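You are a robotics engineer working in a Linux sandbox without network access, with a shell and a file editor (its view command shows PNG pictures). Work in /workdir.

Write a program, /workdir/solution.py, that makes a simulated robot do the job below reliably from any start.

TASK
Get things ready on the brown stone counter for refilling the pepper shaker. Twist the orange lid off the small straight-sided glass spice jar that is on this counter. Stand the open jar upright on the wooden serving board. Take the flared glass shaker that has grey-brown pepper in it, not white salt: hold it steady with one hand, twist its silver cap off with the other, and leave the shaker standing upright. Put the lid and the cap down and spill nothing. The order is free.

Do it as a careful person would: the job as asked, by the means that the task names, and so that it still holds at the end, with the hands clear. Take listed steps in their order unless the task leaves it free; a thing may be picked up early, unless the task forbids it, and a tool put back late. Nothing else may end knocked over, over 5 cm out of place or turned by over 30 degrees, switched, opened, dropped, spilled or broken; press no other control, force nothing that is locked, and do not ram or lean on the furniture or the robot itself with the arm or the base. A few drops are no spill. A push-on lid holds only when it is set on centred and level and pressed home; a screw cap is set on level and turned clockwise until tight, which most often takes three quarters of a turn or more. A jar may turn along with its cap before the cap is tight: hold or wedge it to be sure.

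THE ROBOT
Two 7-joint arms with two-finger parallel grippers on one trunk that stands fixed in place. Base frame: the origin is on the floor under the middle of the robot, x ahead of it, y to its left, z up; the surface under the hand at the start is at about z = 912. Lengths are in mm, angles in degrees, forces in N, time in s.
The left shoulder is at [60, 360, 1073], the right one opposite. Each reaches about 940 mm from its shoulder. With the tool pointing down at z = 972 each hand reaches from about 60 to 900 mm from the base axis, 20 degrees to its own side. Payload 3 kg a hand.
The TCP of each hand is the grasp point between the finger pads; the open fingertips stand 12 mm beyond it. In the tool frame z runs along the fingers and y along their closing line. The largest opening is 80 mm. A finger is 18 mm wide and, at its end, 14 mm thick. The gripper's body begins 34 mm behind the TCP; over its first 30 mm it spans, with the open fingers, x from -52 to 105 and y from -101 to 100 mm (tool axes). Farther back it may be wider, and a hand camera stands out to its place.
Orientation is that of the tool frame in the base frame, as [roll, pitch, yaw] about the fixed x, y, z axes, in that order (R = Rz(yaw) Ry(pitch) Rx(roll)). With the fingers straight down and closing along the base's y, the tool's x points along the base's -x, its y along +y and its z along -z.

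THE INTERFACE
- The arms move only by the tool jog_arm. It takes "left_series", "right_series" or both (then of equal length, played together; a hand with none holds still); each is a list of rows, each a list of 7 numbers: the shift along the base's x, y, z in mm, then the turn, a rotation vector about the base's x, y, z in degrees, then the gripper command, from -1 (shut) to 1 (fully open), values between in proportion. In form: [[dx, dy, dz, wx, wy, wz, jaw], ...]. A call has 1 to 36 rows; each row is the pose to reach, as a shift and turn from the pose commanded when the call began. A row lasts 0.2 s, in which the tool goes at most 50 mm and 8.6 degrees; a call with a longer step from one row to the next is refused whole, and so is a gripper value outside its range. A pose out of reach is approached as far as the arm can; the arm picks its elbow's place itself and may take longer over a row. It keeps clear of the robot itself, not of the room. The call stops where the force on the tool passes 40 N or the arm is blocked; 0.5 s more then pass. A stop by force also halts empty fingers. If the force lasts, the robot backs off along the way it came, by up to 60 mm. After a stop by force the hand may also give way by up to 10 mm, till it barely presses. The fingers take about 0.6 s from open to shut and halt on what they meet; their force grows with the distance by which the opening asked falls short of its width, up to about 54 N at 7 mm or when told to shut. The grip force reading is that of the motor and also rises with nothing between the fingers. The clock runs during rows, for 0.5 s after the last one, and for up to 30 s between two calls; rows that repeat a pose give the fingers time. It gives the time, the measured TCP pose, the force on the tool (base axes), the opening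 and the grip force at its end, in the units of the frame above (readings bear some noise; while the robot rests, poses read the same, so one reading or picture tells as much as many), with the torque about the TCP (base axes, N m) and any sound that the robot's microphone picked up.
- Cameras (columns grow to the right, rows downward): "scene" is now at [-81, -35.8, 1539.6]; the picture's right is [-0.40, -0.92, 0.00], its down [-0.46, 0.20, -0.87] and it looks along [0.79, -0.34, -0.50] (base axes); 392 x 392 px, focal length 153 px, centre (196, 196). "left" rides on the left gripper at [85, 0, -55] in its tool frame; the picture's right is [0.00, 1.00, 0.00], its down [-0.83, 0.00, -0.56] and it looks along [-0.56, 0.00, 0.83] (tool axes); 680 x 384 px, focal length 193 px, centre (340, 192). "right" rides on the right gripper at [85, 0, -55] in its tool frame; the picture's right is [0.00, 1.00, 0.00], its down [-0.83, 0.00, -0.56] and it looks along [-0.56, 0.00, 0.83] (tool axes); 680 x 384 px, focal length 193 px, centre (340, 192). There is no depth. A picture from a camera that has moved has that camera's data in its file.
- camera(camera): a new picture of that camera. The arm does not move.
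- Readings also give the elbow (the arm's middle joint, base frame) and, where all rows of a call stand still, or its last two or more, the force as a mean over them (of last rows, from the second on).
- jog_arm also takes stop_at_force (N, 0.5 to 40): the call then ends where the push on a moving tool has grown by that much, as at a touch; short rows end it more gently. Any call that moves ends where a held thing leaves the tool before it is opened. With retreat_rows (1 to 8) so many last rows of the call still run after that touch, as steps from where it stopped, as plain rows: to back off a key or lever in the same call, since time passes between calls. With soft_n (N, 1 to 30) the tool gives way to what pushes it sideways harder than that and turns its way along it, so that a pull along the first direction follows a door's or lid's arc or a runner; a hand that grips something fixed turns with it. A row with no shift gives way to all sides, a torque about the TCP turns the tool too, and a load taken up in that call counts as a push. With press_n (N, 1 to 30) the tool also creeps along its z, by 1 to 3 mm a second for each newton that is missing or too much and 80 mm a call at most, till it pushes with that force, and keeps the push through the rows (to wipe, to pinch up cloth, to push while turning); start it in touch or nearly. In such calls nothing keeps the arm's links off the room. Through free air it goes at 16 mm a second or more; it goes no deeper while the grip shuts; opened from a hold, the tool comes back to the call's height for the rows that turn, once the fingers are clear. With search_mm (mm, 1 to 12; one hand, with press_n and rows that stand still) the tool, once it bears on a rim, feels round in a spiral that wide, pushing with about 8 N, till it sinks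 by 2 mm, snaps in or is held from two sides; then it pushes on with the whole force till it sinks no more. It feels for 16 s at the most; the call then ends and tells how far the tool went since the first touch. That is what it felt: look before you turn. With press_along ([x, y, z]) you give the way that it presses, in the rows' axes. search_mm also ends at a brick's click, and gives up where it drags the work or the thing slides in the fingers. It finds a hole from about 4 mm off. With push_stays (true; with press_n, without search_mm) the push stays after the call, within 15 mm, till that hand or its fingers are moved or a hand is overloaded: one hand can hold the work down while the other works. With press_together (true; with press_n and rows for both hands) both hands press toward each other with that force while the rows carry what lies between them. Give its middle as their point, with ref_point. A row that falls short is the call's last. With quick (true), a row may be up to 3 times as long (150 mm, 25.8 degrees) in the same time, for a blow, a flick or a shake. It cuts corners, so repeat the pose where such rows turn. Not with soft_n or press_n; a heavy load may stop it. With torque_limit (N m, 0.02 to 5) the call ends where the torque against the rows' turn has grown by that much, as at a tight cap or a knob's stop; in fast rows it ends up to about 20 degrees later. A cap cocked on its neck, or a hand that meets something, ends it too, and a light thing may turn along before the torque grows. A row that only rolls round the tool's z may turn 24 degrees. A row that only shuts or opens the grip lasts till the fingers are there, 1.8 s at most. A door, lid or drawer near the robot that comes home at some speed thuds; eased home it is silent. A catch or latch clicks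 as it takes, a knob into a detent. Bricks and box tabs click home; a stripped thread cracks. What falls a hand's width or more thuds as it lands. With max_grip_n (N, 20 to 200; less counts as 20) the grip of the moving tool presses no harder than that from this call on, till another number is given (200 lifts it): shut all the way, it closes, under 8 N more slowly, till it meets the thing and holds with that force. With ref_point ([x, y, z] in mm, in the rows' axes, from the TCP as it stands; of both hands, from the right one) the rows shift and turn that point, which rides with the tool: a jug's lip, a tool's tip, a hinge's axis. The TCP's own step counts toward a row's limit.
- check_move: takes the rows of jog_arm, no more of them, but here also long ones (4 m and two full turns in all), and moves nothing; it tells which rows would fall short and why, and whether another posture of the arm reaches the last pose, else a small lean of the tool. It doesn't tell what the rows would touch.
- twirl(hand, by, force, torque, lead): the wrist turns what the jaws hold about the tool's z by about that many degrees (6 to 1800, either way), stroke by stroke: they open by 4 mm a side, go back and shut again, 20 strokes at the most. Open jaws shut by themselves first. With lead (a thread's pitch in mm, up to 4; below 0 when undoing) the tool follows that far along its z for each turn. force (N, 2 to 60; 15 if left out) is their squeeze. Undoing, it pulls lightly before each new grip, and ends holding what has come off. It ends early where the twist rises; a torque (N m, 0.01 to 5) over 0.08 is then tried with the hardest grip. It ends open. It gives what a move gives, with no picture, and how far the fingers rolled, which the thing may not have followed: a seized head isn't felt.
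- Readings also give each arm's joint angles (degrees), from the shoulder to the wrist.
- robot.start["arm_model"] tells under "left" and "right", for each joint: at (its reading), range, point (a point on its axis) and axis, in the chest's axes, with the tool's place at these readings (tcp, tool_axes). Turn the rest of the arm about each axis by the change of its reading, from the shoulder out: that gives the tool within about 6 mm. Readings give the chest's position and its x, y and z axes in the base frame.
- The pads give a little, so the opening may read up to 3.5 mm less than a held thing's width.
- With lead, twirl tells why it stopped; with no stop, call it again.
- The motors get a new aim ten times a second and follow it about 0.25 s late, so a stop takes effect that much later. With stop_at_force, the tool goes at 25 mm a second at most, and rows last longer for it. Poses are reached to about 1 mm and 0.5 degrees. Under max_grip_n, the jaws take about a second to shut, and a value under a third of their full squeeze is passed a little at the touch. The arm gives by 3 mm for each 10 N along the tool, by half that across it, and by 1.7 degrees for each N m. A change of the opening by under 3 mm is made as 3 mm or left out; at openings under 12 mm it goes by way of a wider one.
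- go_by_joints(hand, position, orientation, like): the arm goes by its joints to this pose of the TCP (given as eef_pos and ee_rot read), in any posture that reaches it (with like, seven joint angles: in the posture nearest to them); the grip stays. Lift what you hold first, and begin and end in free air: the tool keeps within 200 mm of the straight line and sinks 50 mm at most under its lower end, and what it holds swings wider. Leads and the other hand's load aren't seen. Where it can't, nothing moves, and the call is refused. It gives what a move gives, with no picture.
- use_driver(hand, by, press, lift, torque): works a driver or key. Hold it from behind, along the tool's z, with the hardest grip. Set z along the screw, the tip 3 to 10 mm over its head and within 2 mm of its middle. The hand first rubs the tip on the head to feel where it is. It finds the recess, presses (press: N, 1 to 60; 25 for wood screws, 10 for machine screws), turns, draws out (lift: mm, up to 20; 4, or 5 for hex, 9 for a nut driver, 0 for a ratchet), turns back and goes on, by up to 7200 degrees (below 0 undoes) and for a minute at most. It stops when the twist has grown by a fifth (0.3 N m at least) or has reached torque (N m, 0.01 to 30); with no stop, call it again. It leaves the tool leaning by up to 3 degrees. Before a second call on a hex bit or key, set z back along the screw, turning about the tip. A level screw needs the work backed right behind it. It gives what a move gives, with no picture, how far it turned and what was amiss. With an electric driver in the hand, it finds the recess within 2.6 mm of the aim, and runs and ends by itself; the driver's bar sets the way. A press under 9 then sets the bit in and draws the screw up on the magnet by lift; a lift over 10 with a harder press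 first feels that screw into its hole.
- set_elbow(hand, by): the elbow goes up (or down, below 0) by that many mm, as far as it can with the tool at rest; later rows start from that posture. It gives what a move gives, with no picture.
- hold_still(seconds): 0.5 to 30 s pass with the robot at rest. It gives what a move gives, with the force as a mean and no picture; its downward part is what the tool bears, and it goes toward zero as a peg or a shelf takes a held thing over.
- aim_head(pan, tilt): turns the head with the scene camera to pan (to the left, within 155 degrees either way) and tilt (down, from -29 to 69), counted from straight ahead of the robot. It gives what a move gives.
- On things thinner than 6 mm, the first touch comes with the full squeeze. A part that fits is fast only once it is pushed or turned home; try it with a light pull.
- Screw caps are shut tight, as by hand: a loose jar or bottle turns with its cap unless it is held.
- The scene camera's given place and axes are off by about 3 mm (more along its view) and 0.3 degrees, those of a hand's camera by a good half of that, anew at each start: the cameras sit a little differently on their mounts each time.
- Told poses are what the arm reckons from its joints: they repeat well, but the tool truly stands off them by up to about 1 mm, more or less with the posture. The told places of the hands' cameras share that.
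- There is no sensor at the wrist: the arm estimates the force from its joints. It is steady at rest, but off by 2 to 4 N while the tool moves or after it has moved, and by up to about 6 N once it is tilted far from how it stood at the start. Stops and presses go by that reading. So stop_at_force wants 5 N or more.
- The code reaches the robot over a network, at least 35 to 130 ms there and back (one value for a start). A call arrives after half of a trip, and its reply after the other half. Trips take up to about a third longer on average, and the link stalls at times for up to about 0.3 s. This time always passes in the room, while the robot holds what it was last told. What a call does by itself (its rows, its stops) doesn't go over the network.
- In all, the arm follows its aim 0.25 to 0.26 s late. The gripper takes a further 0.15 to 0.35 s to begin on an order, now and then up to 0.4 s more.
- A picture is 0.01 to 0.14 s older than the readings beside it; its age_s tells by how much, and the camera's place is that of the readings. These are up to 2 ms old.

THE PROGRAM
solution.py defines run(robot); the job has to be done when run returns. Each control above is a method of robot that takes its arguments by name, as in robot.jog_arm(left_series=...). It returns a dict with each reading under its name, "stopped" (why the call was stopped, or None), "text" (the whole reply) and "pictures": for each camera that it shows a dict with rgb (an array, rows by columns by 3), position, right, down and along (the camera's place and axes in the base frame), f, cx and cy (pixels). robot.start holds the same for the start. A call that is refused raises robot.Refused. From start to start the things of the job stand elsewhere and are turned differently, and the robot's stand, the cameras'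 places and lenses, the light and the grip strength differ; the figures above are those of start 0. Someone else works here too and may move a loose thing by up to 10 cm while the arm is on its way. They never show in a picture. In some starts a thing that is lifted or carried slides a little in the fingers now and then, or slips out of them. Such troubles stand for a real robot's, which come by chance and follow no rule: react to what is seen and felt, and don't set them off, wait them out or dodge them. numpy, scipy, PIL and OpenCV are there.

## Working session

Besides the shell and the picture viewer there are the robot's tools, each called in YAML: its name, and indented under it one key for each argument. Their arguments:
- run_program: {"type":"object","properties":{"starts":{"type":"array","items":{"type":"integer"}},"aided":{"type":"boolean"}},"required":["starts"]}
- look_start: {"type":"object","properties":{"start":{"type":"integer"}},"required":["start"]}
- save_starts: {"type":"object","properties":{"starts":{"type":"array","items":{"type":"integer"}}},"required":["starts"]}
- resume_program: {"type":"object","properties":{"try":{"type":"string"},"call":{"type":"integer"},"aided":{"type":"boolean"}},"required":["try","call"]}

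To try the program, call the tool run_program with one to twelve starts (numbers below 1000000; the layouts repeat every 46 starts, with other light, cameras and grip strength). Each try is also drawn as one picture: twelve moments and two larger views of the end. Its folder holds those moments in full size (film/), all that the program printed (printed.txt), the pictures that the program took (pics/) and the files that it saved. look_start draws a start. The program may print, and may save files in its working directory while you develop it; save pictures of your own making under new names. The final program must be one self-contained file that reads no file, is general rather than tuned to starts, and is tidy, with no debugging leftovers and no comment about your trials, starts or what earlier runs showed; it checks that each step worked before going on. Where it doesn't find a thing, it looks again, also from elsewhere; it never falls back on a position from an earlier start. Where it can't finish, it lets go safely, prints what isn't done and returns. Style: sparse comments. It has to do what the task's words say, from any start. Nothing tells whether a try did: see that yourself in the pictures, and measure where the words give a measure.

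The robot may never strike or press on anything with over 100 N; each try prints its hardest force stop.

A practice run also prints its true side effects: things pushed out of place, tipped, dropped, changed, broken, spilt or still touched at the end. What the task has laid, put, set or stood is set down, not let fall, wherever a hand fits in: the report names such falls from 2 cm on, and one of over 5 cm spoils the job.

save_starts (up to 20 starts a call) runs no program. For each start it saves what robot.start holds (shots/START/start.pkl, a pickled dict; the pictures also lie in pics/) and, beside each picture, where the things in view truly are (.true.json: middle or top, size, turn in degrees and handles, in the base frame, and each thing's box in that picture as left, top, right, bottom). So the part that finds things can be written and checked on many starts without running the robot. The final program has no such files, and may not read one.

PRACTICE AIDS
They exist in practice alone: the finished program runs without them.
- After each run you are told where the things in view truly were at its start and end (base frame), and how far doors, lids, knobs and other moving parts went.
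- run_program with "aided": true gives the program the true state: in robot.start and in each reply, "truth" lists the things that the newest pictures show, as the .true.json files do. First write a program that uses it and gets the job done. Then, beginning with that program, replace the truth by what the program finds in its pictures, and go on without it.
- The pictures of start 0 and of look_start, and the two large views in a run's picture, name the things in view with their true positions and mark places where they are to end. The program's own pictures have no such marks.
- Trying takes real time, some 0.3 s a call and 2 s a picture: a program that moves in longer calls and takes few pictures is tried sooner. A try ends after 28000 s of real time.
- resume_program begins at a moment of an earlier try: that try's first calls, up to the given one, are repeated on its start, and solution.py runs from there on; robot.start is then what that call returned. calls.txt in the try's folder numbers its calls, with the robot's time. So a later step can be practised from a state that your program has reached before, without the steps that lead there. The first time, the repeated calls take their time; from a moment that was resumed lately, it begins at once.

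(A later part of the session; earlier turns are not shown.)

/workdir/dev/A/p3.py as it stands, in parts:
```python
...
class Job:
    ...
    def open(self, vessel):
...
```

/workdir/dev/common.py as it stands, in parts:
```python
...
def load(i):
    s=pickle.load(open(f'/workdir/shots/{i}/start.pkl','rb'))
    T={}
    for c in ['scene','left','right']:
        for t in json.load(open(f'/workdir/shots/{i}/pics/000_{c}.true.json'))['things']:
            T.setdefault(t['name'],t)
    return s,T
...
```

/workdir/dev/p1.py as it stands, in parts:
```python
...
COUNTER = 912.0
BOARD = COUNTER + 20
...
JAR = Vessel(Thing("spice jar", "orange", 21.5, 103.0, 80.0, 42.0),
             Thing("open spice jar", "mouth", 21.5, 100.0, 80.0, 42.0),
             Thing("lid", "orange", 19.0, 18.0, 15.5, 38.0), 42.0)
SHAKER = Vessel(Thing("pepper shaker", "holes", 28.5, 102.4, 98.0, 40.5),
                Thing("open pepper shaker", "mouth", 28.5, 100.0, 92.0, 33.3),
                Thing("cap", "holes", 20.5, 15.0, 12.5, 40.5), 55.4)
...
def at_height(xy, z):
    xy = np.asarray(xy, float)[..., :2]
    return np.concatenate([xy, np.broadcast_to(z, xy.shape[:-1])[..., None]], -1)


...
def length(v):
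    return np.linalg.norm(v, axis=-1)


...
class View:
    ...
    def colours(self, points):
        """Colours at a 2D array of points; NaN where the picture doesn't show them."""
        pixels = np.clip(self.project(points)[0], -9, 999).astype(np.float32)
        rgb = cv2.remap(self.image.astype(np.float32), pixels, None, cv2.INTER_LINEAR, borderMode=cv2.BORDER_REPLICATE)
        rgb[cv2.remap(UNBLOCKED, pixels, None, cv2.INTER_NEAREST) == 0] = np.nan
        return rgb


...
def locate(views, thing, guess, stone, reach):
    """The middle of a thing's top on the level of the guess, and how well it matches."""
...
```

```bash
cd /workdir/dev; cat p3.py; cat p4.py
```

```text
# The job

WAITING = pose_at((230, -190, COUNTER + 33), 56)
HOLDING_JOINTS = [-10, -40, 75, 130, -135, 25, -185]
STROKE = (-50, 110)
MATCH = {"orange": 0.35, "holes": 0.45, "mouth": 0.17}


def backed(holds, by=48):
    """The left hand's poses drawn back along its fingers."""
    return holds - by * np.concatenate([(turning(holds) @ POINTING_RIGHT)[..., 2], 0 * holds[..., 3:]], -1)


class Job:
    def __init__(self, robot):
        self.robot = robot
        self.readings = dict(robot.start)
        self.left = Hand(robot, "left", POINTING_RIGHT, self.readings)
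        self.right = Hand(robot, "right", POINTING_DOWN, self.readings)
        self.mount = mount_error(View.of(robot.start["pictures"]["right"]), self.right.pose[:3], self.right.axes)
        self.scene = self.heights = self.space = self.corner = self.load = None
        self.places, self.homes, self.bystanders = {}, {}, []
        self.opened = set()
        self.surveys = 0

    # Knowing where things are

    def look(self):
        return View.of(self.robot.camera(camera="right")["pictures"]["right"], self.right.axes @ self.mount)

    def sweep(self, x, ys, z, tilt=0.0):
        views = []
        for y in ys:
            self.right.go(pose_at((x, y, z), 0, tilt))
            views.append(self.look())
        return views

    def survey(self):
        """Map the counter, from a little elsewhere each time."""
        def mapped():
            heights = height_map(sweeps)
            front, wing = (WAITING[0] + 70, -400) if self.corner is None else self.corner + [-10, 20]
            heights[(GRID[..., 0] < front) & (GRID[..., 1] > wing)] = 0
            return heights

        shift = 17.0 * (self.surveys % 3)
        self.surveys += 1
        if self.space is not None:
            self.travel(pose_at((380 + shift, -40 - shift, SURVEY_HEIGHT)))
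        sweeps = [self.sweep(380 + shift, np.arange(-40, -680, -48) - shift, SURVEY_HEIGHT)]
        edge, wing = inner_corner(mapped()) if self.corner is None else self.corner
        ys = np.arange(wing + 10, -30, 48) + shift / 2
        self.right.go(pose_at((400, ys[0], SURVEY_HEIGHT)))
        sweeps.append(self.sweep(edge + 200 - shift, ys, SURVEY_HEIGHT))
        sweeps.append(self.sweep(edge + 180 + shift, ys[-2::-1], SURVEY_HEIGHT + 10, -25))
        self.take_in(Scene(sum(sweeps, []), mapped()))

    def take_in(self, scene):
        self.scene, self.heights = scene, scene.heights.copy()
        for vessel in {JAR, SHAKER} - self.opened:
            self.places.pop(vessel.shut, None)
            for top in scene.find(vessel.shut):
                self.places[vessel.shut] = top
                self.homes.setdefault(vessel, top)
        if self.corner is None:
            self.corner = inner_corner(scene.heights)
            self.bystanders = [top for top in scene.uprights()
                               if all(length(top[:2] - known[:2]) > 30 for known in self.places.values())]
        for cover in self.places.keys() & COVERS:
            self.mark(self.places[cover] + 5 * UP, cover.radius + 3)
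        self.update_space()

    def whereabouts(self, thing):
        """The thing's top in the latest survey, or None. Open vessels and covers are told by their last place."""
        last = self.places.get(thing)
        if last is None or thing in (JAR.shut, SHAKER.shut):
            return last
        others = [top for other, top in self.places.items() if other is not thing] + self.bystanders
        tops = [top for top in self.scene.find(thing) if all(length(top[:2] - other[:2]) > 25 for other in others)]
        return min(tops, key=lambda top: length(top - last), default=None)

    def search(self, thing):
        for _ in range(2):
            self.survey()
            top = self.whereabouts(thing)
            if top is not None:
                return top
        raise Trouble(f"the {thing.name} isn't to be found")

    def seen(self, thing, guess, reach=14, leeway=0.0):
        """Where the thing's top is in new pictures, or None. Clear glass takes several."""
        views, here = [self.look()], self.right.pose
        if thing.top == "mouth":
            for turn in (-35, 35):
                pose = here + [0, 0, 0, turn, 0]
                if self.space.room(between(here, pose, 8), 80).min() > 15:
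                    self.right.go(pose, rest=1)
                    views.append(self.look())
            self.right.go(here)
        top, score = locate(views, thing, guess, self.scene.colour, reach)
        return top if score > MATCH[thing.top] - leeway else None

    def mark(self, top, radius, heights=None):
        heights = self.heights if heights is None else heights
        near = length(GRID - top[:2]) <= radius
        heights[near] = np.maximum(heights[near], top[2])

    def without(self, thing, top):
        heights = self.heights.copy()
        heights[(length(GRID - top[:2]) < thing.radius + 21) & (heights < top[2] + 18)] = COUNTER
        return np.where(self.scene.plank & (heights == COUNTER), BOARD, heights)

    def erase(self, thing, top):
        self.heights = self.without(thing, top)
        self.scene.wood |= self.scene.plank & (length(GRID - top[:2]) < thing.radius + 12)
        self.update_space()

    def note(self, thing, top):
        self.places[thing] = top
        self.mark(top + 5 * UP, thing.radius + 3)
        self.update_space()

    def update_space(self):
        heights = self.heights.copy()
        if self.left.opening == 0:
            balls = np.vstack([hand_balls(56), (-88, 0, -207, 60)])
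            for centre, radius in zip(placed(balls, self.left.pose, POINTING_RIGHT), balls[:, 3]):
                self.mark(centre + radius * UP, radius, heights)
        self.space = Space(heights, self.scene, self.corner)

    # Choosing

    def column(self, poses, opening):
        """The room for the hand from these poses up to where it hovers."""
        return self.space.room(np.linspace(poses, at_level(poses, HOVER_HEIGHT), 4), opening).min(0)

    def choose_grasp(self, thing, top, tilts, opening=80):
        point = top - (thing.height - thing.grip) * UP
        poses = np.array([pose_at(point, yaw, tilt) for yaw in range(-90, 151, 10) for tilt in tilts])
        room = self.column(poses, opening)
        cost = 3 * np.maximum(MARGIN - room, 0) + 0.8 * abs(poses[:, 4]) + 0.03 * abs(poses[:, 3] - azimuth(point))
        if room[cost.argmin()] < 2:
            raise Trouble(f"there is no room for the hand at the {thing.name}")
        return poses[cost.argmin()]

    def choose_hold(self, vessel, top):
        """The left hand's pose at the front edge for holding the vessel, and how awkward it is."""
        space = Space(self.without(vessel.shut, top), self.scene, self.corner)
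        (edge, wing), radius = self.corner, vessel.shut.radius
        ys = np.arange(wing + STOVE - 160, max(wing + 160, -335), -10)
        y, straighter, shallower = (a.ravel() for a in np.meshgrid(ys, (0, 7), (0, 6, 12, 18)))
        slant = 22 - 0.08 * (y + 130) - straighter
        # The left camera hangs in front of the slab, which bounds how far in the fingers get.
        depth = 80 * np.cos(np.radians(slant)) - 14 * np.sin(np.radians(slant)) - 17 - shallower
        holds = np.stack(np.broadcast_arrays(edge + depth, y, WAITING[2], 90 - slant, 0), -1)
        balls = hand_balls(80)
        approach = np.concatenate([np.linspace(holds, backed(holds), 3), np.linspace(backed(holds), WAITING, 8)])
        twists = np.array([at_level(holds, COUNTER + vessel.shut.height - 2.5) * [1, 1, 1, 0, 0]] * 9)
        twists[..., 3] = azimuth(holds) + np.linspace(*STROKE, 9)[:, None]
        rooms = np.array([(space.at(placed(balls, approach, POINTING_RIGHT)) - balls[:, 3]).min((0, 2)),
                          space.room(twists, 56).min(0), space.at(at_height(holds, COUNTER + 12)) - radius, depth - radius])
        cost = (0.5 * (np.maximum(14 - rooms, 0) ** 2).sum(0) + 0.5 * shallower + 2.5 * straighter
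                + 0.1 * length(holds[:, :2] - top[:2]) + 0.15 * abs(y + 210))
        cost += 1000 * ((rooms.min(0) < 0) | (depth < radius + 3))
        return holds[cost.argmin()], cost.min()

    def choose_station(self, thing, hold, roadmap):
        goals = np.array([pose_at(at_height(hold, COUNTER + thing.grip), yaw, roadmap.axes[4][0])
                          for yaw in roadmap.axes[3]])
        return goals[(4 * np.maximum(MARGIN - self.column(goals, 80), 0) + 0.05 * roadmap.cost(goals)).argmin()]

    def choose_spot(self, thing, tilts, roadmap=None):
        """The right hand's pose for putting a cover or an open vessel down for good."""
        level, margin = (BOARD, 45) if thing is JAR.open else (COUNTER, 60)
        free, spots = self.space.free[level].ravel(), GRID.reshape(-1, 2)
        cost = 0.3 * np.maximum(margin - free, 0) ** 2 + 0.1 * length(spots - self.right.pose[:2])
        if level == COUNTER:
            x, y = (spots - self.corner).T
            cost += np.minimum(120 - x, 200 - abs(y - 270)).clip(0)
        if thing in COVERS:
            ends = [self.homes.get(SHAKER), self.places.get(JAR.shut), GRID[self.scene.plank].mean(0)]
            lanes = np.concatenate([np.linspace(self.right.pose[:2], end[:2], 20) for end in ends if end is not None])
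            cost += 1.5 * np.maximum(75 - length(spots[:, None] - lanes).min(1), 0)
        if thing is SHAKER.open:
            away = length(spots - self.homes[SHAKER][:2])
            cost += 0.3 * away + 10 * np.maximum(away - 200, 0)
        order = [k for k in cost.argsort() if free[k] > thing.radius + 4][:2400]
        if not order:
            raise Trouble(f"there is no free place for the {thing.name}")
        order = order[::1 + len(order) // 600]
        poses = np.array([[(*spot, level + thing.grip, yaw, tilt) for yaw in range(-60, 136, 15) for tilt in tilts]
                          for spot in spots[order]])
        room = self.column(poses, 80)
        cost = cost[order, None] + 4 * np.maximum(MARGIN - room, 0) + 0.4 * abs(poses[..., 4]) + 1000 * (room < 4)
        if roadmap is not None:
            cost = cost + 0.05 * roadmap.cost(poses)
        if (room < 4).all():
            raise Trouble(f"there is no room for the hand to set the {thing.name} down")
        return poses[np.unravel_index(cost.argmin(), cost.shape)]

    def plan(self, thing, start, hold=None):
        """The way of a thing from the hand's pose `start` to the holding place, or else to its own."""
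        roadmap = Roadmap(self.space, start, start[4], thing.width, thing)
        if hold is None:
            return roadmap.way(self.choose_spot(thing, roadmap.axes[4], roadmap))
        return roadmap.way(self.choose_station(thing, hold, roadmap))

    # Doing

    def get_ready(self):
        right = self.right
        right.grip(80)
        right.go(at_level(right.pose, max(right.pose[2], SURVEY_HEIGHT)), pose_at((400, -480, SURVEY_HEIGHT)))
        self.readings.update(self.robot.go_by_joints(
            hand="left", position=[280, -180, 1160], orientation=[0, 90, -42], like=HOLDING_JOINTS))
        self.left.settle()
        self.left.go(WAITING)

    def travel(self, goal):
        """Take the empty right hand to a pose at or above the hovering height."""
        right = self.right
        way = [at_level(right.pose, max(right.pose[2], HOVER_HEIGHT)), goal]
        if self.space.room(between(*way, 40), 80).min() < 20:
            way = Roadmap(self.space, way[0], goal[4], 80).way(goal)
        right.go(*way, rest=1)

    def take(self, thing, grasp):
        """Come down on a thing and grip it; true if it is as wide as it should be."""
        right, opening = self.right, self.right.opening
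        if right.creep(grasp):
            right.grip(0)
            if right.holds(thing.width) or thing in COVERS and right.loaded():
                self.load = thing
                return True
            right.grip(opening)
        right.go(at_level(right.pose, HOVER_HEIGHT), step=15)
        return False

    def pick(self, thing, top):
        """Grip a thing that stands free; false if it isn't where it was seen."""
        right = self.right
        self.erase(thing, top)
        grasp = self.choose_grasp(thing, top, (0,) if thing in COVERS else range(-30, 31, 10))
        self.travel(at_level(grasp, HOVER_HEIGHT))
        for height, reach, leeway in ((min(top[2] + 46, HOVER_HEIGHT), 14, 0.0), (top[2] + 26, 8, 0.1)):
            right.go(at_level(grasp, right.pose[2]), at_level(grasp, height), rest=1)
            found = self.seen(thing, top, reach, leeway)
            if found is None and thing not in COVERS:
                return False
            top = top if found is None else found
            grasp[:2] = top[:2]
        right.go(at_level(grasp, top[2] + 18))
        return self.take(thing, grasp)

    def carry(self, way):
        """Take the load along the way; where it slips or is held up, only to the nearest free place."""
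        def borne(pose):
            return max(free[cell_of(pose[:2])] for free in self.space.free.values()) > self.load.radius

        right, width = self.right, self.right.read("width")
        stages = [stage for a, b in zip([right.pose, *way], way) for stage in np.linspace(a, b, 2 + int(span(a, b) // 90))[1:]]
        if not all(right.creep(stage, 5, 12) and right.holds(width, 2) for stage in stages):
            if right.loaded() and not borne(right.pose):
                refuge = min(filter(borne, stages), key=lambda stage: span(stage, right.pose), default=way[-1])
                right.creep(raised(right.pose, 15))
                right.creep(at_level(refuge, right.pose[2]), 5, 12)

    def set_down(self):
        """Lower the load till it is borne, let go and rise; tells where its top should be."""
        right, thing, level = self.right, self.load, self.scene.level(self.right.pose)
        if right.loaded():
            right.creep(at_level(right.pose, COUNTER + thing.grip - 6), 1, 6)
            if right.pose[2] < COUNTER + thing.grip + 10:
                level = COUNTER
            right.grip(min(thing.width + 20, 80))
        self.load, top = None, at_height(right.pose, level + thing.height)
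        right.go(at_level(right.pose, max(top[2] + 28, right.pose[2])), step=10, rest=1)
        right.grip(80)
        return top

    def shift(self, thing, hold=None, way=None):
        """Bring a thing to the holding place or its own, and take it up again if it slips or was moved."""
        top = self.places.get(thing)
        for _ in range(8):
            if self.load or self.pick(thing, top):
                way = self.plan(thing, self.right.pose, hold) if way is None else way
                goal = at_height(way[-1], self.scene.level(way[-1]) + thing.height)
                self.carry(way)
                self.places[thing] = top = self.set_down()
                if length(top - goal) < 8:
                    top = self.seen(thing, top, 14, 0.05)
                    if top is not None and length(top - goal) < 8:
                        return self.note(thing, top)
                top, way = self.search(thing), None
                if length(top - goal) < 12 and thing not in COVERS:
                    return self.note(thing, top)
            else:
                top = self.search(thing)
        raise Trouble(f"the {thing.name} didn't get to its place")

    def measure(self, thing, top):
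        """The top of a vessel at the holding place, from two sides."""
        origins, sights = [], []
        for twist in (40, STROKE[0]):
            self.right.go(pose_at(top + 30 * UP, azimuth(top) + twist), rest=1)
            view = self.look()
            point, score = locate([view], thing, top, self.scene.colour, 14)
            if score < MATCH[thing.top] - 0.1:
                raise Trouble(f"the {thing.name} isn't where it was put")
            origins.append(view.position)
            sights.append(point - view.position)
        return crossing(origins, sights)

    def steady(self, vessel, hold):
        """Grip the standing vessel with the left hand."""
        left, top = self.left, self.places[vessel.shut]
        self.travel(pose_at(at_height(top, HOVER_HEIGHT), azimuth(top) + 40))
        hold = pose_at(at_height(self.measure(vessel.shut, top), hold[2]), hold[3])
        left.go(backed(hold), step=25)
        if not left.creep(hold):
            raise Trouble("the left hand met something")
        left.grip(0)
        if not left.holds(vessel.barrel):
            raise Trouble(f"the left hand didn't get the {vessel.shut.name}")
        self.update_space()

    def unscrew(self, vessel):
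        """Take the cover off and lay it down."""
        left, right, cover = self.left, self.right, vessel.cover
        top = self.measure(vessel.shut, self.places[vessel.shut])
        mouth = at_height(top, COUNTER + vessel.open.height)
        self.erase(vessel.shut, top)
        self.mark(mouth, vessel.open.radius + 3)
        self.update_space()
        first, last = (pose_at(top - (cover.height - cover.grip) * UP, azimuth(top) + twist) for twist in STROKE)
        way = self.plan(cover, last)
        for stroke in range(8):
            rise = min(1.3 * stroke, 3)
            right.grip(cover.width + 16)
            right.go(raised(first, rise))
            right.grip(0)
            if not right.holds(cover.width):
                raise Trouble(f"the {cover.name} wasn't gripped")
            end = raised(last, rise + 1.3)
            right.go(end, rest=1)
            if not left.holds(vessel.barrel):
                raise Trouble(f"the {vessel.shut.name} left the holding hand")
            if stroke:
                before = right.read("eef_pos")[2]
                right.go(raised(end, 5), rest=2)
                if right.read("eef_pos")[2] - before > 4 and right.creep(way[0], 4, 12):
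                    break
                right.go(end)
        else:
            raise Trouble(f"the {cover.name} doesn't come off")
        self.opened.add(vessel)
        del self.places[vessel.shut]
        self.places[vessel.open], self.load = mouth, cover
        self.shift(cover, way=way)

    def take_over(self, thing):
        """Grip the open vessel with the right hand before the left lets go."""
        top, opening = self.places[thing], thing.width + 14
        tilt = self.choose_spot(thing, (0, -10, -20))[4] if thing is JAR.open else 0
        self.erase(thing, top)
        grasp = self.choose_grasp(thing, top, (tilt,), opening)
        self.travel(at_level(grasp, HOVER_HEIGHT))
        self.right.grip(opening)
        if not self.take(thing, grasp):
            raise Trouble(f"the {thing.name} wasn't gripped")
        self.withdraw_left()

    def withdraw_left(self):
        left = self.left
        if span(left.pose, WAITING) > 10:
            left.grip(80)
            left.go(backed(left.pose), WAITING, step=20)
            self.update_space()

    def let_go(self):
        right = self.right
        if self.load:
            thing = self.load
            self.places[thing] = self.set_down()
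        elif right.opening == 0:
            right.grip(min(right.read("width") + 16, 80))
        right.go(at_level(right.pose, max(right.pose[2], HOVER_HEIGHT)), step=15)
        right.grip(80)
        self.withdraw_left()

    def done(self, vessel):
        top = self.whereabouts(vessel.open)
        if top is None:
            return False
        self.places[vessel.open] = top
        if vessel is JAR:
            return inset(self.scene.plank)[cell_of(top[:2])] > 12
        return length(top[:2] - self.homes[vessel][:2]) < 230

    def effort(self, vessel):
        top = self.places.get(vessel.shut)
        return 0 if vessel in self.opened else 3000 if top is None else self.choose_hold(vessel, top)[1]

    def attend(self, vessel):
        if self.whereabouts(vessel.open if vessel in self.opened else vessel.shut) is None:
            raise Trouble(f"the {vessel.shut.name} isn't to be found")
        if vessel not in self.opened:
            hold, cost = self.choose_hold(vessel, self.places[vessel.shut])
            if cost > 1000:
                raise Trouble(f"there is no room to hold the {vessel.shut.name}")
            self.shift(vessel.shut, hold)
            self.steady(vessel, hold)
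            self.unscrew(vessel)
            self.take_over(vessel.open)
        self.shift(vessel.open)


def run(robot):
    job = Job(robot)
    failures = {JAR: 0, SHAKER: 0}
    pending = list(failures)
    try:
        job.get_ready()
        for _ in range(9):
            job.survey()
            pending = [vessel for vessel in failures if not job.done(vessel)]
            hopeful = [vessel for vessel in pending if failures[vessel] < 3]
            if not hopeful:
                break
            vessel = min(hopeful, key=lambda vessel: (failures[vessel], job.effort(vessel)))
            try:
                job.attend(vessel)
            except (Trouble, robot.Refused) as trouble:
                print("Setback:", trouble)
                failures[vessel] += 1
                job.let_go()
    except (Trouble, robot.Refused) as trouble:
        print("Stopped:", trouble)
    for vessel in pending:
        print(f"Not done: the {vessel.shut.name}", "isn't in its place" if vessel in job.opened else "isn't open")
    if not pending:
        print("Done: the open jar stands on the board, the open shaker on the counter.")


# ---- dev logger
import time, functools, traceback
LOG = open('log.txt', 'w')
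np.set_printoptions(precision=1, suppress=True, linewidth=200)
def log(*a): print(*a, file=LOG, flush=True)
STD = ('clock', 'left_', 'right_', 'chest', 'head pan', 'left joints allow', 'right joints allow')
class Spy:
    def __init__(s, r): s.r = r; s.start = r.start; s.Refused = r.Refused; s.n = 0; s.T = {}; s.quiet = False
    def __getattr__(s, name):
        def f(**k):
            r = getattr(s.r, name)(**k); s.n += 1
            t = r.get('truth')
            if t:
                t = t.get('things', t) if isinstance(t, dict) else t
                for q in t:
                    n = q['name']; c = np.array([*q['centre'], q.get('tilt') or 0], float)
                    if sum(o['name'] == n for o in t) > 1 or any(w in n for w in ('tealight', 'sponge', 'drawer', 'knob')): continue
                    if n in s.T and abs(c - s.T[n]).max() > 1.5 or n not in s.T and n in ('spice jar', 'pepper shaker', 'wooden serving board'):
                        log('   TRUTH', s.n, n, c); s.T[n] = c
                    s.T.setdefault(n, c)
            if 'left_eef_pos' in r:
                extra = [l[:160] for l in r['text'].split('\n') if not l.startswith(STD) and not l.startswith('stopped')]
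                h = 'left' if 'left_series' in k or k.get('hand') == 'left' else 'right'; o = 'left' if h == 'right' else 'right'
                e = np.array(r['right_elbow']) - RIGHT_SHOULDER; w = np.array(r['right_eef_pos']) - RIGHT_SHOULDER
                info = 'swing %.0f' % ((w[0] * e[1] - w[1] * e[0]) / np.hypot(*w[:2])) + (' Q' + str(np.round(r['right_joint angles']).astype(int)) if abs(r['right_joint angles'][2]) > 60 else '') if h == 'right' else 'q ' + str(np.round(r['left_joint angles']).astype(int))
                if name == 'set_elbow': log('   ELBOW', s.n, s.last, '->', info); extra = []
                s.last = info
                if (not s.quiet or extra or r['stopped']) and name != 'set_elbow':
                    log(s.n, 't', r['clock'], h[0].upper(), r[h + '_eef_pos'], 'yaw %.0f' % (r[h + '_ee_rot'][2] % 360 - 180), 'w', r[h + '_width'], 'g', r[h + '_grasp_force'], 'F', r[h + '_wrist_force'], info, '| w', r[o + '_width'], 'STOP ' + str(r['stopped'])[:90] if r['stopped'] else '', extra or '')
            elif not s.quiet and name != 'camera': log(s.n, name)
            return r
        return f
def trace(owner, name, show=True):
    g = owner[name] if isinstance(owner, dict) else getattr(owner, name)
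    def f(*a, **k):
        t = time.process_time()
        if not show: log('==', name, *[x.name for x in a if isinstance(x, Thing)])
        if name == 'survey': SPY.quiet = True
        try: r = g(*a, **k)
        except Trouble as e: log('   TROUBLE in', name, e); raise
        finally:
            if name == 'survey': SPY.quiet = False
        if name == 'survey': log('   corner', a[0].corner, {t.name: p for t, p in a[0].places.items()})
        if show:
            extra = ''
            if name == 'way':
                P = np.concatenate([np.linspace(p, q, 30) for p, q in zip(r, r[1:])]); extra = 'room %.0f' % a[0].space.room(P, *a[0].hand).min()
            if name in ('choose_grasp', 'choose_spot'): extra = 'room %.0f' % a[0].column(r, 80)
            if name == 'locate': extra = a[1].name + ' moved %.1f' % length(r[0] - a[2])
            log('  ', name, str(r.round().astype(int).tolist() if name == 'way' else r).replace('array', '').replace('  ', ' '), extra, '%.1fs' % (time.process_time() - t))
        return r
    if isinstance(owner, dict): owner[name] = f
    else: setattr(owner, name, f)
for n in 'survey pick carry set_down steady unscrew take_over shift search let_go attend'.split(): trace(Job, n, False)
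for n in 'choose_grasp choose_hold choose_spot measure whereabouts'.split(): trace(Job, n)
trace(Roadmap, 'way'); trace(globals(), 'locate')
_run = run
def run(robot):
    global SPY
    SPY = Spy(robot); _run(SPY)
```

```bash
cd /workdir/dev; echo ------; cat tm0.py; echo ------; cat e_slip2.py; echo -----; cat tp3.py; echo ----; cat tq.py; cat sv.py; cat surveys.py; ls /tmp/*.pkl; ls /workdir /workdir/tries 2>/dev/null | head -100
```

```text
------
import re,pickle,glob,sys
from surveys import *
out={}
for d in sorted(glob.glob('../runs/02[01]_*')):
    L=open(d+'/log.txt').read()
    if L.count('== take_over')<2 or '021_start36' in d: continue
    T={n:np.array(re.findall(r'TRUTH \d+ %s \[(.*?)\]'%n,L)[-1].split(),float) for n in('spice jar','pepper shaker')}
    S=surveys(d)[-1]; out[d[8:]]=([(v.image,v.position,v.axes,v.lens) for v in sum(S,[])],T); print(d,len(sum(S,[])),T,flush=True)
pickle.dump(out,open('/tmp/last.pkl','wb'))
------

def run(robot):
    FORCE, TOP = 200, 36
    R = Hand(robot, 'right', POINTING_DOWN, dict(robot.start)); L = Hand(robot, 'left', POINTING_RIGHT, R.readings); r = R.readings
    def show(tag):
        t = r.get('truth'); t = t.get('things', t) if isinstance(t, dict) else t
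        q = [(np.round(o['centre'], 1).tolist(), o.get('tilt')) for o in t or [] if o['name'] == 'pepper shaker']
        print(tag, r['clock'], r['right_eef_pos'], 'w', r['right_width'], 'g', r['right_grasp_force'], q, str(r['stopped'])[:60])
    R.opening = 0; R.play(np.array([R.pose] * 3), max_grip_n=FORCE); show('grip')
    L.grip(80); L.go(backed(L.pose), WAITING, step=20)
    time.sleep(2)
    R.creep(pose_at((408, -159, 1011)), 5, 12); show('up')
    for p in [(414, -166, 1004 + TOP), (414, -250, 1004 + TOP), (414, -334, 1004 + TOP), (414, -358, 1011)]:
        ok = R.creep(pose_at(p), 5, 12); show('go')
        if not ok: break
    R.play(np.array([R.pose] * 4)); show('end')
import time
-----
"""Plan the whole job on real or synthetic maps, without the robot."""
import sys,time,pickle,glob
import p1
exec(open('p1.py').read()+open('p2.py').read()+open('p3.py').read())
np.set_printoptions(precision=0,suppress=True,linewidth=200)
from PIL import Image,ImageDraw
from vm import draw,px
class FH:
    def __init__(s,p): s.pose=p; s.opening=80
def f(p): return ','.join('%.0f'%v for v in p)
def scene(n):
    if '_' in n:
        o=pickle.load(open('/tmp/sc_%s.pkl'%n,'rb')); sc=Scene.__new__(Scene); sc.views=[View(v.image,v.position,v.axes,v.lens) for v in o.views]; sc.colour=o.colour; sc.wood=o.board; sc.heights=o.heights
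    else:
        import synth; o=synth.synth(int(n)); sc=Scene.__new__(Scene); sc.wood=o.board; sc.heights=o.heights
        sc.find=lambda t:[o.tops[t.name]]
    sc.plank=board_outline(sc.wood); return sc
def along(j,w,o,l):
    P=np.concatenate([np.linspace(p,q,60) for p,q in zip(w,w[1:])]); g=j.space.gaps(P,o,l)
    if l is None: return '%.0f'%g.min()
    return 'hand %.0f load %.0f z %.0f'%(g[:,:-3].min(),g[:,-1].min()-10,(P[:,2]-l.grip-912).max())
def trav(j,goal):
    w=[at_level(j.right.pose,max(j.right.pose[2],HOVER_HEIGHT)),goal]
    if j.space.room(between(*w,40),80).min()<20: w=Roadmap(j.space,w[0],goal[4],80).way(goal)
    j.right.pose=goal; return along(j,w,80,None)
ims=[]
for n in sys.argv[1:]:
    t=time.time(); j=Job.__new__(Job); j.corner=None; j.places={}; j.homes={}; j.opened=set(); j.right=FH(None); j.left=FH(WAITING); sc=scene(n); j.take_in(sc)
    im=Image.fromarray(draw(sc.heights,sc.heights*0>0,sc.wood)); d=ImageDraw.Draw(im); d.text((3,3),n)
    def show(w,l,col):
        for p,q in zip(w,w[1:]): d.line([px(p),px(q)],fill=col if max(p[2],q[2])-l.grip<920 else 'white',width=2)
        c=px(w[-1]); r=l.radius*.6; d.ellipse([c[0]-r,c[1]-r,c[0]+r,c[1]+r],outline=col,width=2)
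    todo=[JAR,SHAKER]
    try:
      while todo:
        V=min(todo,key=j.effort); todo.remove(V); col='orange' if V is JAR else 'magenta'; top=j.places[V.shut]; j.right.pose=pose_at((j.corner[0]+180,-450,1240),0,-25)
        hold,c=j.choose_hold(V,top); out='%s %s hold %s c%.0f'%(n,V.cover.name,f([*(hold[:2]-[j.corner[0],0]),90-hold[3]]),c)
        j.erase(V.shut,top); g=j.choose_grasp(V.shut,top,range(-30,31,10)); out+=' g %s r%.0f in %s'%(f(g[3:]),j.column(g,80),trav(j,at_level(g,HOVER_HEIGHT)))
        w=j.plan(V.shut,g,hold); out+=' | %s'%along(j,w,V.shut.width,V.shut); show(w,V.shut,col)
        top=at_height(hold,912+V.shut.height); j.mark(at_height(top,1012),V.open.radius+3); del j.places[V.shut]; j.left.pose=hold; j.left.opening=0; j.update_space()
        last=pose_at(top-2.5*UP,azimuth(top)+STROKE[1]); j.right.pose=last; w=j.plan(V.cover,last); out+=' | cov %s r%.0f'%(along(j,w,V.cover.width,V.cover)[:-6],j.column(raised(w[-1],-7),80)); show(w,V.cover,col)
        j.note(V.cover,at_height(w[-1],912+V.cover.height)); j.right.pose=w[-1]; T=V.open; top=at_height(top,1012)
        tilt=j.choose_spot(T,(0,-10,-20))[4] if V is JAR else 0
        j.erase(T,top); g=j.choose_grasp(T,top,(tilt,),T.width+14); out+=' | back %s r%.0f in %s'%(f(g[3:]),j.column(g,T.width+14),trav(j,at_level(g,HOVER_HEIGHT)))
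        j.left.opening=80; j.update_space(); j.right.pose=g; w=j.plan(T,g); e=w[-1]; lv=j.scene.level(e); show(w,T,col)
        out+=' | %s r%.0f free %.0f'%(along(j,w,T.width,T),j.column(at_level(e,lv+T.grip),80),j.space.free[lv][cell_of(e[:2])])
        if V is SHAKER: out+=' away %.0f'%length(e[:2]-j.homes[V][:2])
        j.note(T,at_height(e,lv+100)); print(out,'%.0fs'%(time.time()-t),flush=True)
    except Trouble as e: print(out,'TROUBLE',e,flush=True)
    ims.append(np.array(im))
while len(ims)%3: ims.append(ims[0]*0)
Image.fromarray(np.vstack([np.hstack(ims[k:k+3]) for k in range(0,len(ims),3)])).save('/tmp/plan.png')
----
import sys,time,pickle,glob
import p1
exec(open('p1.py').read()+open('p2.py').read()+open('p3.py').read())
np.set_printoptions(precision=0,suppress=True,linewidth=200)
class FH:
    def __init__(s,p): s.pose=p; s.opening=80
def job(n):
    o=pickle.load(open('/tmp/sc_%s.pkl'%n,'rb')); sc=Scene([View(v.image,v.position,v.axes,v.lens) for v in o.views],o.heights)
    j=Job.__new__(Job); j.corner=None; j.places={}; j.homes={}; j.opened=set(); j.right=FH(None); j.left=FH(WAITING); j.take_in(sc); return j
if __name__=='__main__':
  for n in('020_40_2','020_40_3'):
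    j=job(n); top=j.places[SHAKER.shut]; hold,c=j.choose_hold(SHAKER,top); j.erase(SHAKER.shut,top)
    for g in [(525.2,-690.7,1010,100,-10),(526,-690,1010,80,-10),(526,-690,1010,90,0),(526,-690,1010,90,-20)]:
        g=np.array(g); j.right.pose=g; rm=Roadmap(j.space,g,g[4],40.5,SHAKER.shut); goal=j.choose_station(SHAKER.shut,hold,rm)
        node=rm.node(rm.lifted(goal)); P=[]
        while node>=0: P.append(rm.poses[node]); node=rm.before[node]
        P=np.array(P[::-1]); G=j.space.gaps(P,40.5,SHAKER.shut); k=G.min(1).argmin()
        try: w=rm.way(goal); ok='ok %.0f'%j.space.room(between(w[:-1],w[1:],60),40.5,SHAKER.shut).min()
        except Trouble as e: ok='FAIL'
        print(n,g,'cost %.0f'%rm.cost(goal),'min',G.min().round(),'at',P[k],'part',G[k].argmin(),'maxz',P[:,2].max(),'maxx',P[:,0].max(),ok)
import sys
from surveys import *
from vm import draw
from PIL import Image
ims=[]
for a in sys.argv[1:]:
    d,k=a.split(':'); S=surveys('../runs/'+d)[int(k)]; H=height_map(S); sc=Scene(sum(S,[]),H); pickle.dump(sc,open('/tmp/sc_%s_%s_%s.pkl'%(d[:3],d.split('start')[1],k),'wb'))
    ims.append(np.hstack([draw(H,sc.plank,sc.wood),cv2.resize(np.ascontiguousarray((sc.plan(BOARD)*1.5).clip(0,255).astype('u1')[:150,20:200][::-1,::-1]),None,fx=3,fy=3),draw(np.where(sc.wood,932,np.where(sc.plank,1000,915)),sc.wood,sc.wood)]))
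Image.fromarray(np.vstack(ims)).save('/tmp/a.png')
import glob,pickle,sys,os
from common import pic,load,room
from p1 import *
TT=np.array([[0,1,0],[-.8290,0,-.5592],[-.5592,0,.8290]])
def views(d):
    fs=sorted(glob.glob(d+'/pics/*_right.png'),key=lambda f:int(os.path.basename(f).split('_')[0])); P=[pic(f) for f in fs]
    v=View.of(P[0]); ax=v.axes.T@TT; e=mount_error(v,v.position-ax@[85,0,-55],ax)
    return [(int(os.path.basename(f).split('_')[0]),View.of(p,View.of(p).axes.T@TT@e)) for f,p in zip(fs[1:],P[1:])]
def surveys(d):
    V=views(d); groups=[]
    for n,v in V:
        if groups and length(v.axes[2]-groups[-1][-1].axes[2])<0.05 and abs(v.position-groups[-1][-1].position)[[0,2]].max()<8 and 35<abs(v.position[1]-groups[-1][-1].position[1])<60: groups[-1].append(v)
        else: groups.append([v])
    groups=[g for g in groups if len(g)>5]
    return [groups[k:k+3] for k in range(0,len(groups)-2,3)]
if __name__=='__main__':
    from multiprocessing import Pool
    def one(d):
        s=int(d.split('start')[1]); out=[]
        if '010' in d:
            S=pickle.load(open('/tmp/sw.pkl','rb'))[str(s)][0]; L=[[[View(*v) for v in w] for w in S]]
        else: L=surveys(d)
        for k,S in enumerate(L):
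            sc=Scene(S); pickle.dump(sc,open('/tmp/sc_%s_%d_%d.pkl'%(d.split('/')[-1][:3],s,k),'wb'))
            off=room(load(s%46)[1]); print(d,k,[len(w) for w in S],'corner err',sc.corner-off-[320,-485],flush=True)
    cv2.setNumThreads(1)
    Pool(4).map(one,sorted(glob.glob('../runs/010_*')+glob.glob('../runs/015_*')))
/tmp/base.pkl
/tmp/f11.pkl
/tmp/f35.pkl
/tmp/f40.pkl
/tmp/f49.pkl
/tmp/last.pkl
/tmp/mouths.pkl
/tmp/plans.pkl
/tmp/sc11.pkl
/tmp/sc12.pkl
/tmp/sc14.pkl
/tmp/sc26.pkl
/tmp/sc33.pkl
/tmp/sc34.pkl
/tmp/sc35.pkl
/tmp/sc39.pkl
/tmp/sc40.pkl
/tmp/sc49.pkl
/tmp/sc_010_11_0.pkl
/tmp/sc_010_12_0.pkl
/tmp/sc_010_14_0.pkl
/tmp/sc_010_26_0.pkl
/tmp/sc_010_33_0.pkl
/tmp/sc_010_34_0.pkl
/tmp/sc_010_35_0.pkl
/tmp/sc_010_39_0.pkl
/tmp/sc_010_40_0.pkl
/tmp/sc_010_49_0.pkl
/tmp/sc_015_14_0.pkl
/tmp/sc_015_14_1.pkl
/tmp/sc_015_17_0.pkl
/tmp/sc_015_17_1.pkl
/tmp/sc_015_26_0.pkl
/tmp/sc_015_26_1.pkl
/tmp/sc_015_2_0.pkl
/tmp/sc_015_2_1.pkl
/tmp/sc_015_34_0.pkl
/tmp/sc_015_34_1.pkl
/tmp/sc_015_34_2.pkl
/tmp/sc_015_35_0.pkl
/tmp/sc_015_35_1.pkl
/tmp/sc_015_35_2.pkl
/tmp/sc_015_36_0.pkl
/tmp/sc_015_36_1.pkl
/tmp/sc_015_3_0.pkl
/tmp/sc_015_40_0.pkl
/tmp/sc_015_40_1.pkl
/tmp/sc_015_43_0.pkl
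/tmp/sc_015_43_1.pkl
/tmp/sc_015_44_0.pkl
/tmp/sc_015_44_1.pkl
/tmp/sc_015_8_0.pkl
/tmp/sc_015_8_1.pkl
/tmp/sc_018_0_1.pkl
/tmp/sc_020_40_2.pkl
/tmp/sc_020_40_3.pkl
/tmp/sw.pkl
/workdir:
dev
pics
runs
shots
solution.py
start0
```

```bash
cd /workdir/dev; cat > tm.py <<'EOF'
import pickle,time,sys
from p1 import *
np.set_printoptions(precision=1,suppress=True,linewidth=200)
D=pickle.load(open('/tmp/last.pkl','rb'))
rng=np.random.default_rng(0)
for run,(V,T) in D.items():
    V=[View(*v) for v in V]
    for name,thing,lv in (('spice jar',JAR.open,BOARD),('pepper shaker',SHAKER.open,COUNTER)):
        true=at_height(T[name][:2],lv+100); guess=true+[*rng.uniform(-60,60,2),0]
        t=time.time()
        near=sorted(V,key=lambda v:length(v.position-guess)+999*np.isnan(v.colours(guess[None,None])).any())[:12]
        a,s=locate(near,thing,guess,None,130); t1=time.time()-t
        b,s2=locate(V,thing,guess,None,130)
        print(run,name,true,'near err %.1f s %.2f (%.1fs)'%(length(a-true),s,t1),'all err %.1f s %.2f'%(length(b-true),s2),flush=True)
EOF
python3 tm.py
```

```text
020_start0 spice jar [ 645. -179. 1032.] near err 2.5 s 0.32 (1.7s) all err 2.3 s 0.42
020_start0 pepper shaker [ 539. -270. 1012.] near err 2.1 s 0.63 (1.7s) all err 2.5 s 0.63
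020_start33 spice jar [ 519. -335. 1032.] near err 81.8 s 0.37 (1.5s) all err 81.2 s 0.36
020_start33 pepper shaker [ 470. -150. 1012.] near err 1.8 s 0.63 (1.1s) all err 1.0 s 0.59
020_start40 spice jar [ 661. -247. 1032.] near err 38.1 s 0.35 (3.5s) all err 3.8 s 0.25
020_start40 pepper shaker [ 406. -551. 1012.] near err 1.6 s 0.55 (1.0s) all err 1.6 s 0.55
021_start11 spice jar [ 596. -225. 1032.] near err 137.8 s 0.33 (1.9s) all err 5.2 s 0.36
021_start11 pepper shaker [ 361. -550. 1012.] near err 2.5 s 0.45 (1.6s) all err 2.2 s 0.45
021_start12 spice jar [ 520. -249. 1032.] near err 76.6 s 0.42 (1.6s) all err 71.8 s 0.44
021_start12 pepper shaker [ 385. -516. 1012.] near err 3.2 s 0.59 (1.0s) all err 2.6 s 0.53
021_start14 spice jar [ 570. -324. 1032.] near err 1.7 s 0.37 (1.1s) all err 87.5 s 0.35
021_start14 pepper shaker [ 399. -479. 1012.] near err 2.4 s 0.64 (1.8s) all err 0.5 s 0.62
021_start16 spice jar [ 636. -111. 1032.] near err 107.0 s 0.30 (2.2s) all err 3.3 s 0.40
021_start16 pepper shaker [ 490. -191. 1012.] near err 3.4 s 0.56 (2.2s) all err 2.9 s 0.61
021_start17 spice jar [ 675. -110. 1032.] near err 108.2 s 0.37 (2.6s) all err 168.7 s 0.39
021_start17 pepper shaker [ 656. -495. 1012.] near err 1.2 s 0.62 (1.0s) all err 1.5 s 0.61
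021_start22 spice jar [ 694. -149. 1032.] near err 113.6 s 0.38 (2.1s) all err 3.1 s 0.45
021_start22 pepper shaker [ 590. -255. 1012.] near err 2.4 s 0.63 (1.0s) all err 3.0 s 0.61
021_start26 spice jar [ 742.  -71. 1032.] near err 2.4 s 0.40 (2.3s) all err 2.4 s 0.41
021_start26 pepper shaker [ 626. -270. 1012.] near err 0.3 s 0.66 (1.1s) all err 0.9 s 0.65
021_start34 spice jar [ 509. -159. 1032.] near err 2.8 s 0.34 (1.2s) all err 3.4 s 0.27
021_start34 pepper shaker [ 640. -530. 1012.] near err 1.4 s 0.52 (2.2s) all err 1.0 s 0.54
021_start42 spice jar [ 739. -136. 1032.] near err 158.3 s 0.30 (2.4s) all err 3.2 s 0.42
021_start42 pepper shaker [ 509. -525. 1012.] near err 1.3 s 0.56 (1.1s) all err 2.8 s 0.59
021_start45 spice jar [ 745. -200. 1032.] near err 172.2 s 0.37 (1.1s) all err 2.5 s 0.43
021_start45 pepper shaker [ 625. -375. 1012.] near err 1.4 s 0.66 (2.6s) all err 2.9 s 0.61
```

```bash
cd /workdir/dev; sed -i 's/FORCE, TOP = 200, 36/FORCE, TOP = 20, 36/' e_slip2.py; cat p1.py p2.py p3.py e_slip2.py > ../solution.py
```

```text
(no output)
```

resume_program:
  try: "021_start36"
  call: 274
  aided: true

```text
start 36: the program ran to its end; ended at 501 s after 10 calls; force stops 0; side effects: pepper was pushed out of place; pepper is still touched; picture: runs/023_start36/film.png
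truly, at the start (base frame, mm): spice jar middle [413.0, -45.0, 962.0], turned -41.0 degrees; wooden serving board middle [578.0, -222.0, 922.0], turned -158.0 degrees; pepper shaker middle [599.0, -496.0, 961.0], turned 122.0 degrees; stone counter spray trigger middle [531.0, -578.0, 1123.0], turned to -0.0 degrees (shut 0.0, open 24.0); stone counter spray bottle middle [490.0, -583.0, 1034.0], turned -172.0 degrees; kettle whistle cap middle [750.0, 77.0, 1045.0], turned to -0.0 degrees (shut 0.0, open 70.0); lid middle [413.0, -45.0, 1006.0], turned -41.0 degrees; pepper shaker cap middle [599.0, -496.0, 1007.0], turned 122.0 degrees; kettle lid middle [750.0, 200.0, 1062.0], turned -90.0 degrees; salt shaker cap middle [494.0, -231.0, 1027.0], turned -159.0 degrees; stovetop kettle middle [750.0, 182.0, 1050.0], turned -90.0 degrees; blue sponge middle [329.0, -697.0, 991.0]; tealight middle [608.0, -176.0, 943.0], turned -89.0 degrees; glass tealight holder middle [608.0, -176.0, 945.0], turned -159.0 degrees; cream silicone spatula middle [862.0, -161.0, 1075.0], turned -147.0 degrees; salt shaker middle [494.0, -231.0, 981.0], turned -159.0 degrees
truly, at the end (base frame, mm): spice jar middle [584.0, -241.0, 982.0], turned -16.0 degrees; wooden serving board middle [578.0, -222.0, 922.0], turned -158.0 degrees; pepper shaker middle [413.0, -357.0, 969.0], turned 168.0 degrees; salt shaker cap middle [494.0, -231.0, 1027.0], turned -159.0 degrees; salt shaker middle [494.0, -231.0, 981.0], turned -159.0 degrees; stone counter spray bottle middle [490.0, -583.0, 1034.0], turned -172.0 degrees; tealight middle [608.0, -176.0, 943.0], turned -89.0 degrees; glass tealight holder middle [608.0, -176.0, 945.0], turned -159.0 degrees; glass tealight holder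 middle [657.0, -220.0, 945.0], turned -159.0 degrees; lid middle [544.0, -65.0, 921.0], turned -161.0 degrees; blue sponge middle [329.0, -697.0, 991.0]; blue sponge middle [325.0, -694.0, 931.0]; clear plastic tub middle [305.0, -700.0, 962.0], turned -88.0 degrees; blue sponge middle [309.0, -708.0, 961.0]; top counter drawer middle [642.0, -239.0, 747.0], slid to 0.0 (shut 0.0, open 420.0); pepper shaker cap middle [754.0, -85.0, 919.0], turned -26.0 degrees
truly, parts that move: stone counter spray trigger turns from 0 (shut) to 24 (open) degrees: -0 at the start, -0 to -0 on the way, -0 at the end; kettle whistle cap turns from 0 (shut) to 70 (open) degrees: -0 at the start, -0 to -0 on the way, -0 at the end; top counter drawer slides from 0 (shut) to 420 (open) mm: 0 at the start, 0 to 0 on the way, 0 at the end
grip 477.6 [408.0, -158.9, 1003.8] w 34.8 g 15.8 [([407.0, -159.0, 962.0], 0)] None
up 485.4 [407.3, -159.4, 1010.3] w 34.8 g 16.6 [([407.0, -159.0, 968.0], 1)] None
go 487.5 [413.6, -166.4, 1040.2] w 34.8 g 16.2 [([413.0, -166.0, 997.0], 1)] None
go 491.5 [413.8, -250.2, 1039.8] w 34.8 g 16.0 [([413.0, -249.0, 997.0], 1)] None
go 497.2 [413.8, -334.8, 1040.1] w 34.8 g 15.9 [([414.0, -334.0, 997.0], 1)] None
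go 499.4 [413.6, -358.3, 1011.5] w 34.8 g 15.8 [([414.0, -357.0, 969.0], 1)] None
end 500.8 [413.5, -358.2, 1011.5] w 34.8 g 15.8 [([413.0, -357.0, 969.0], 1)] None
```

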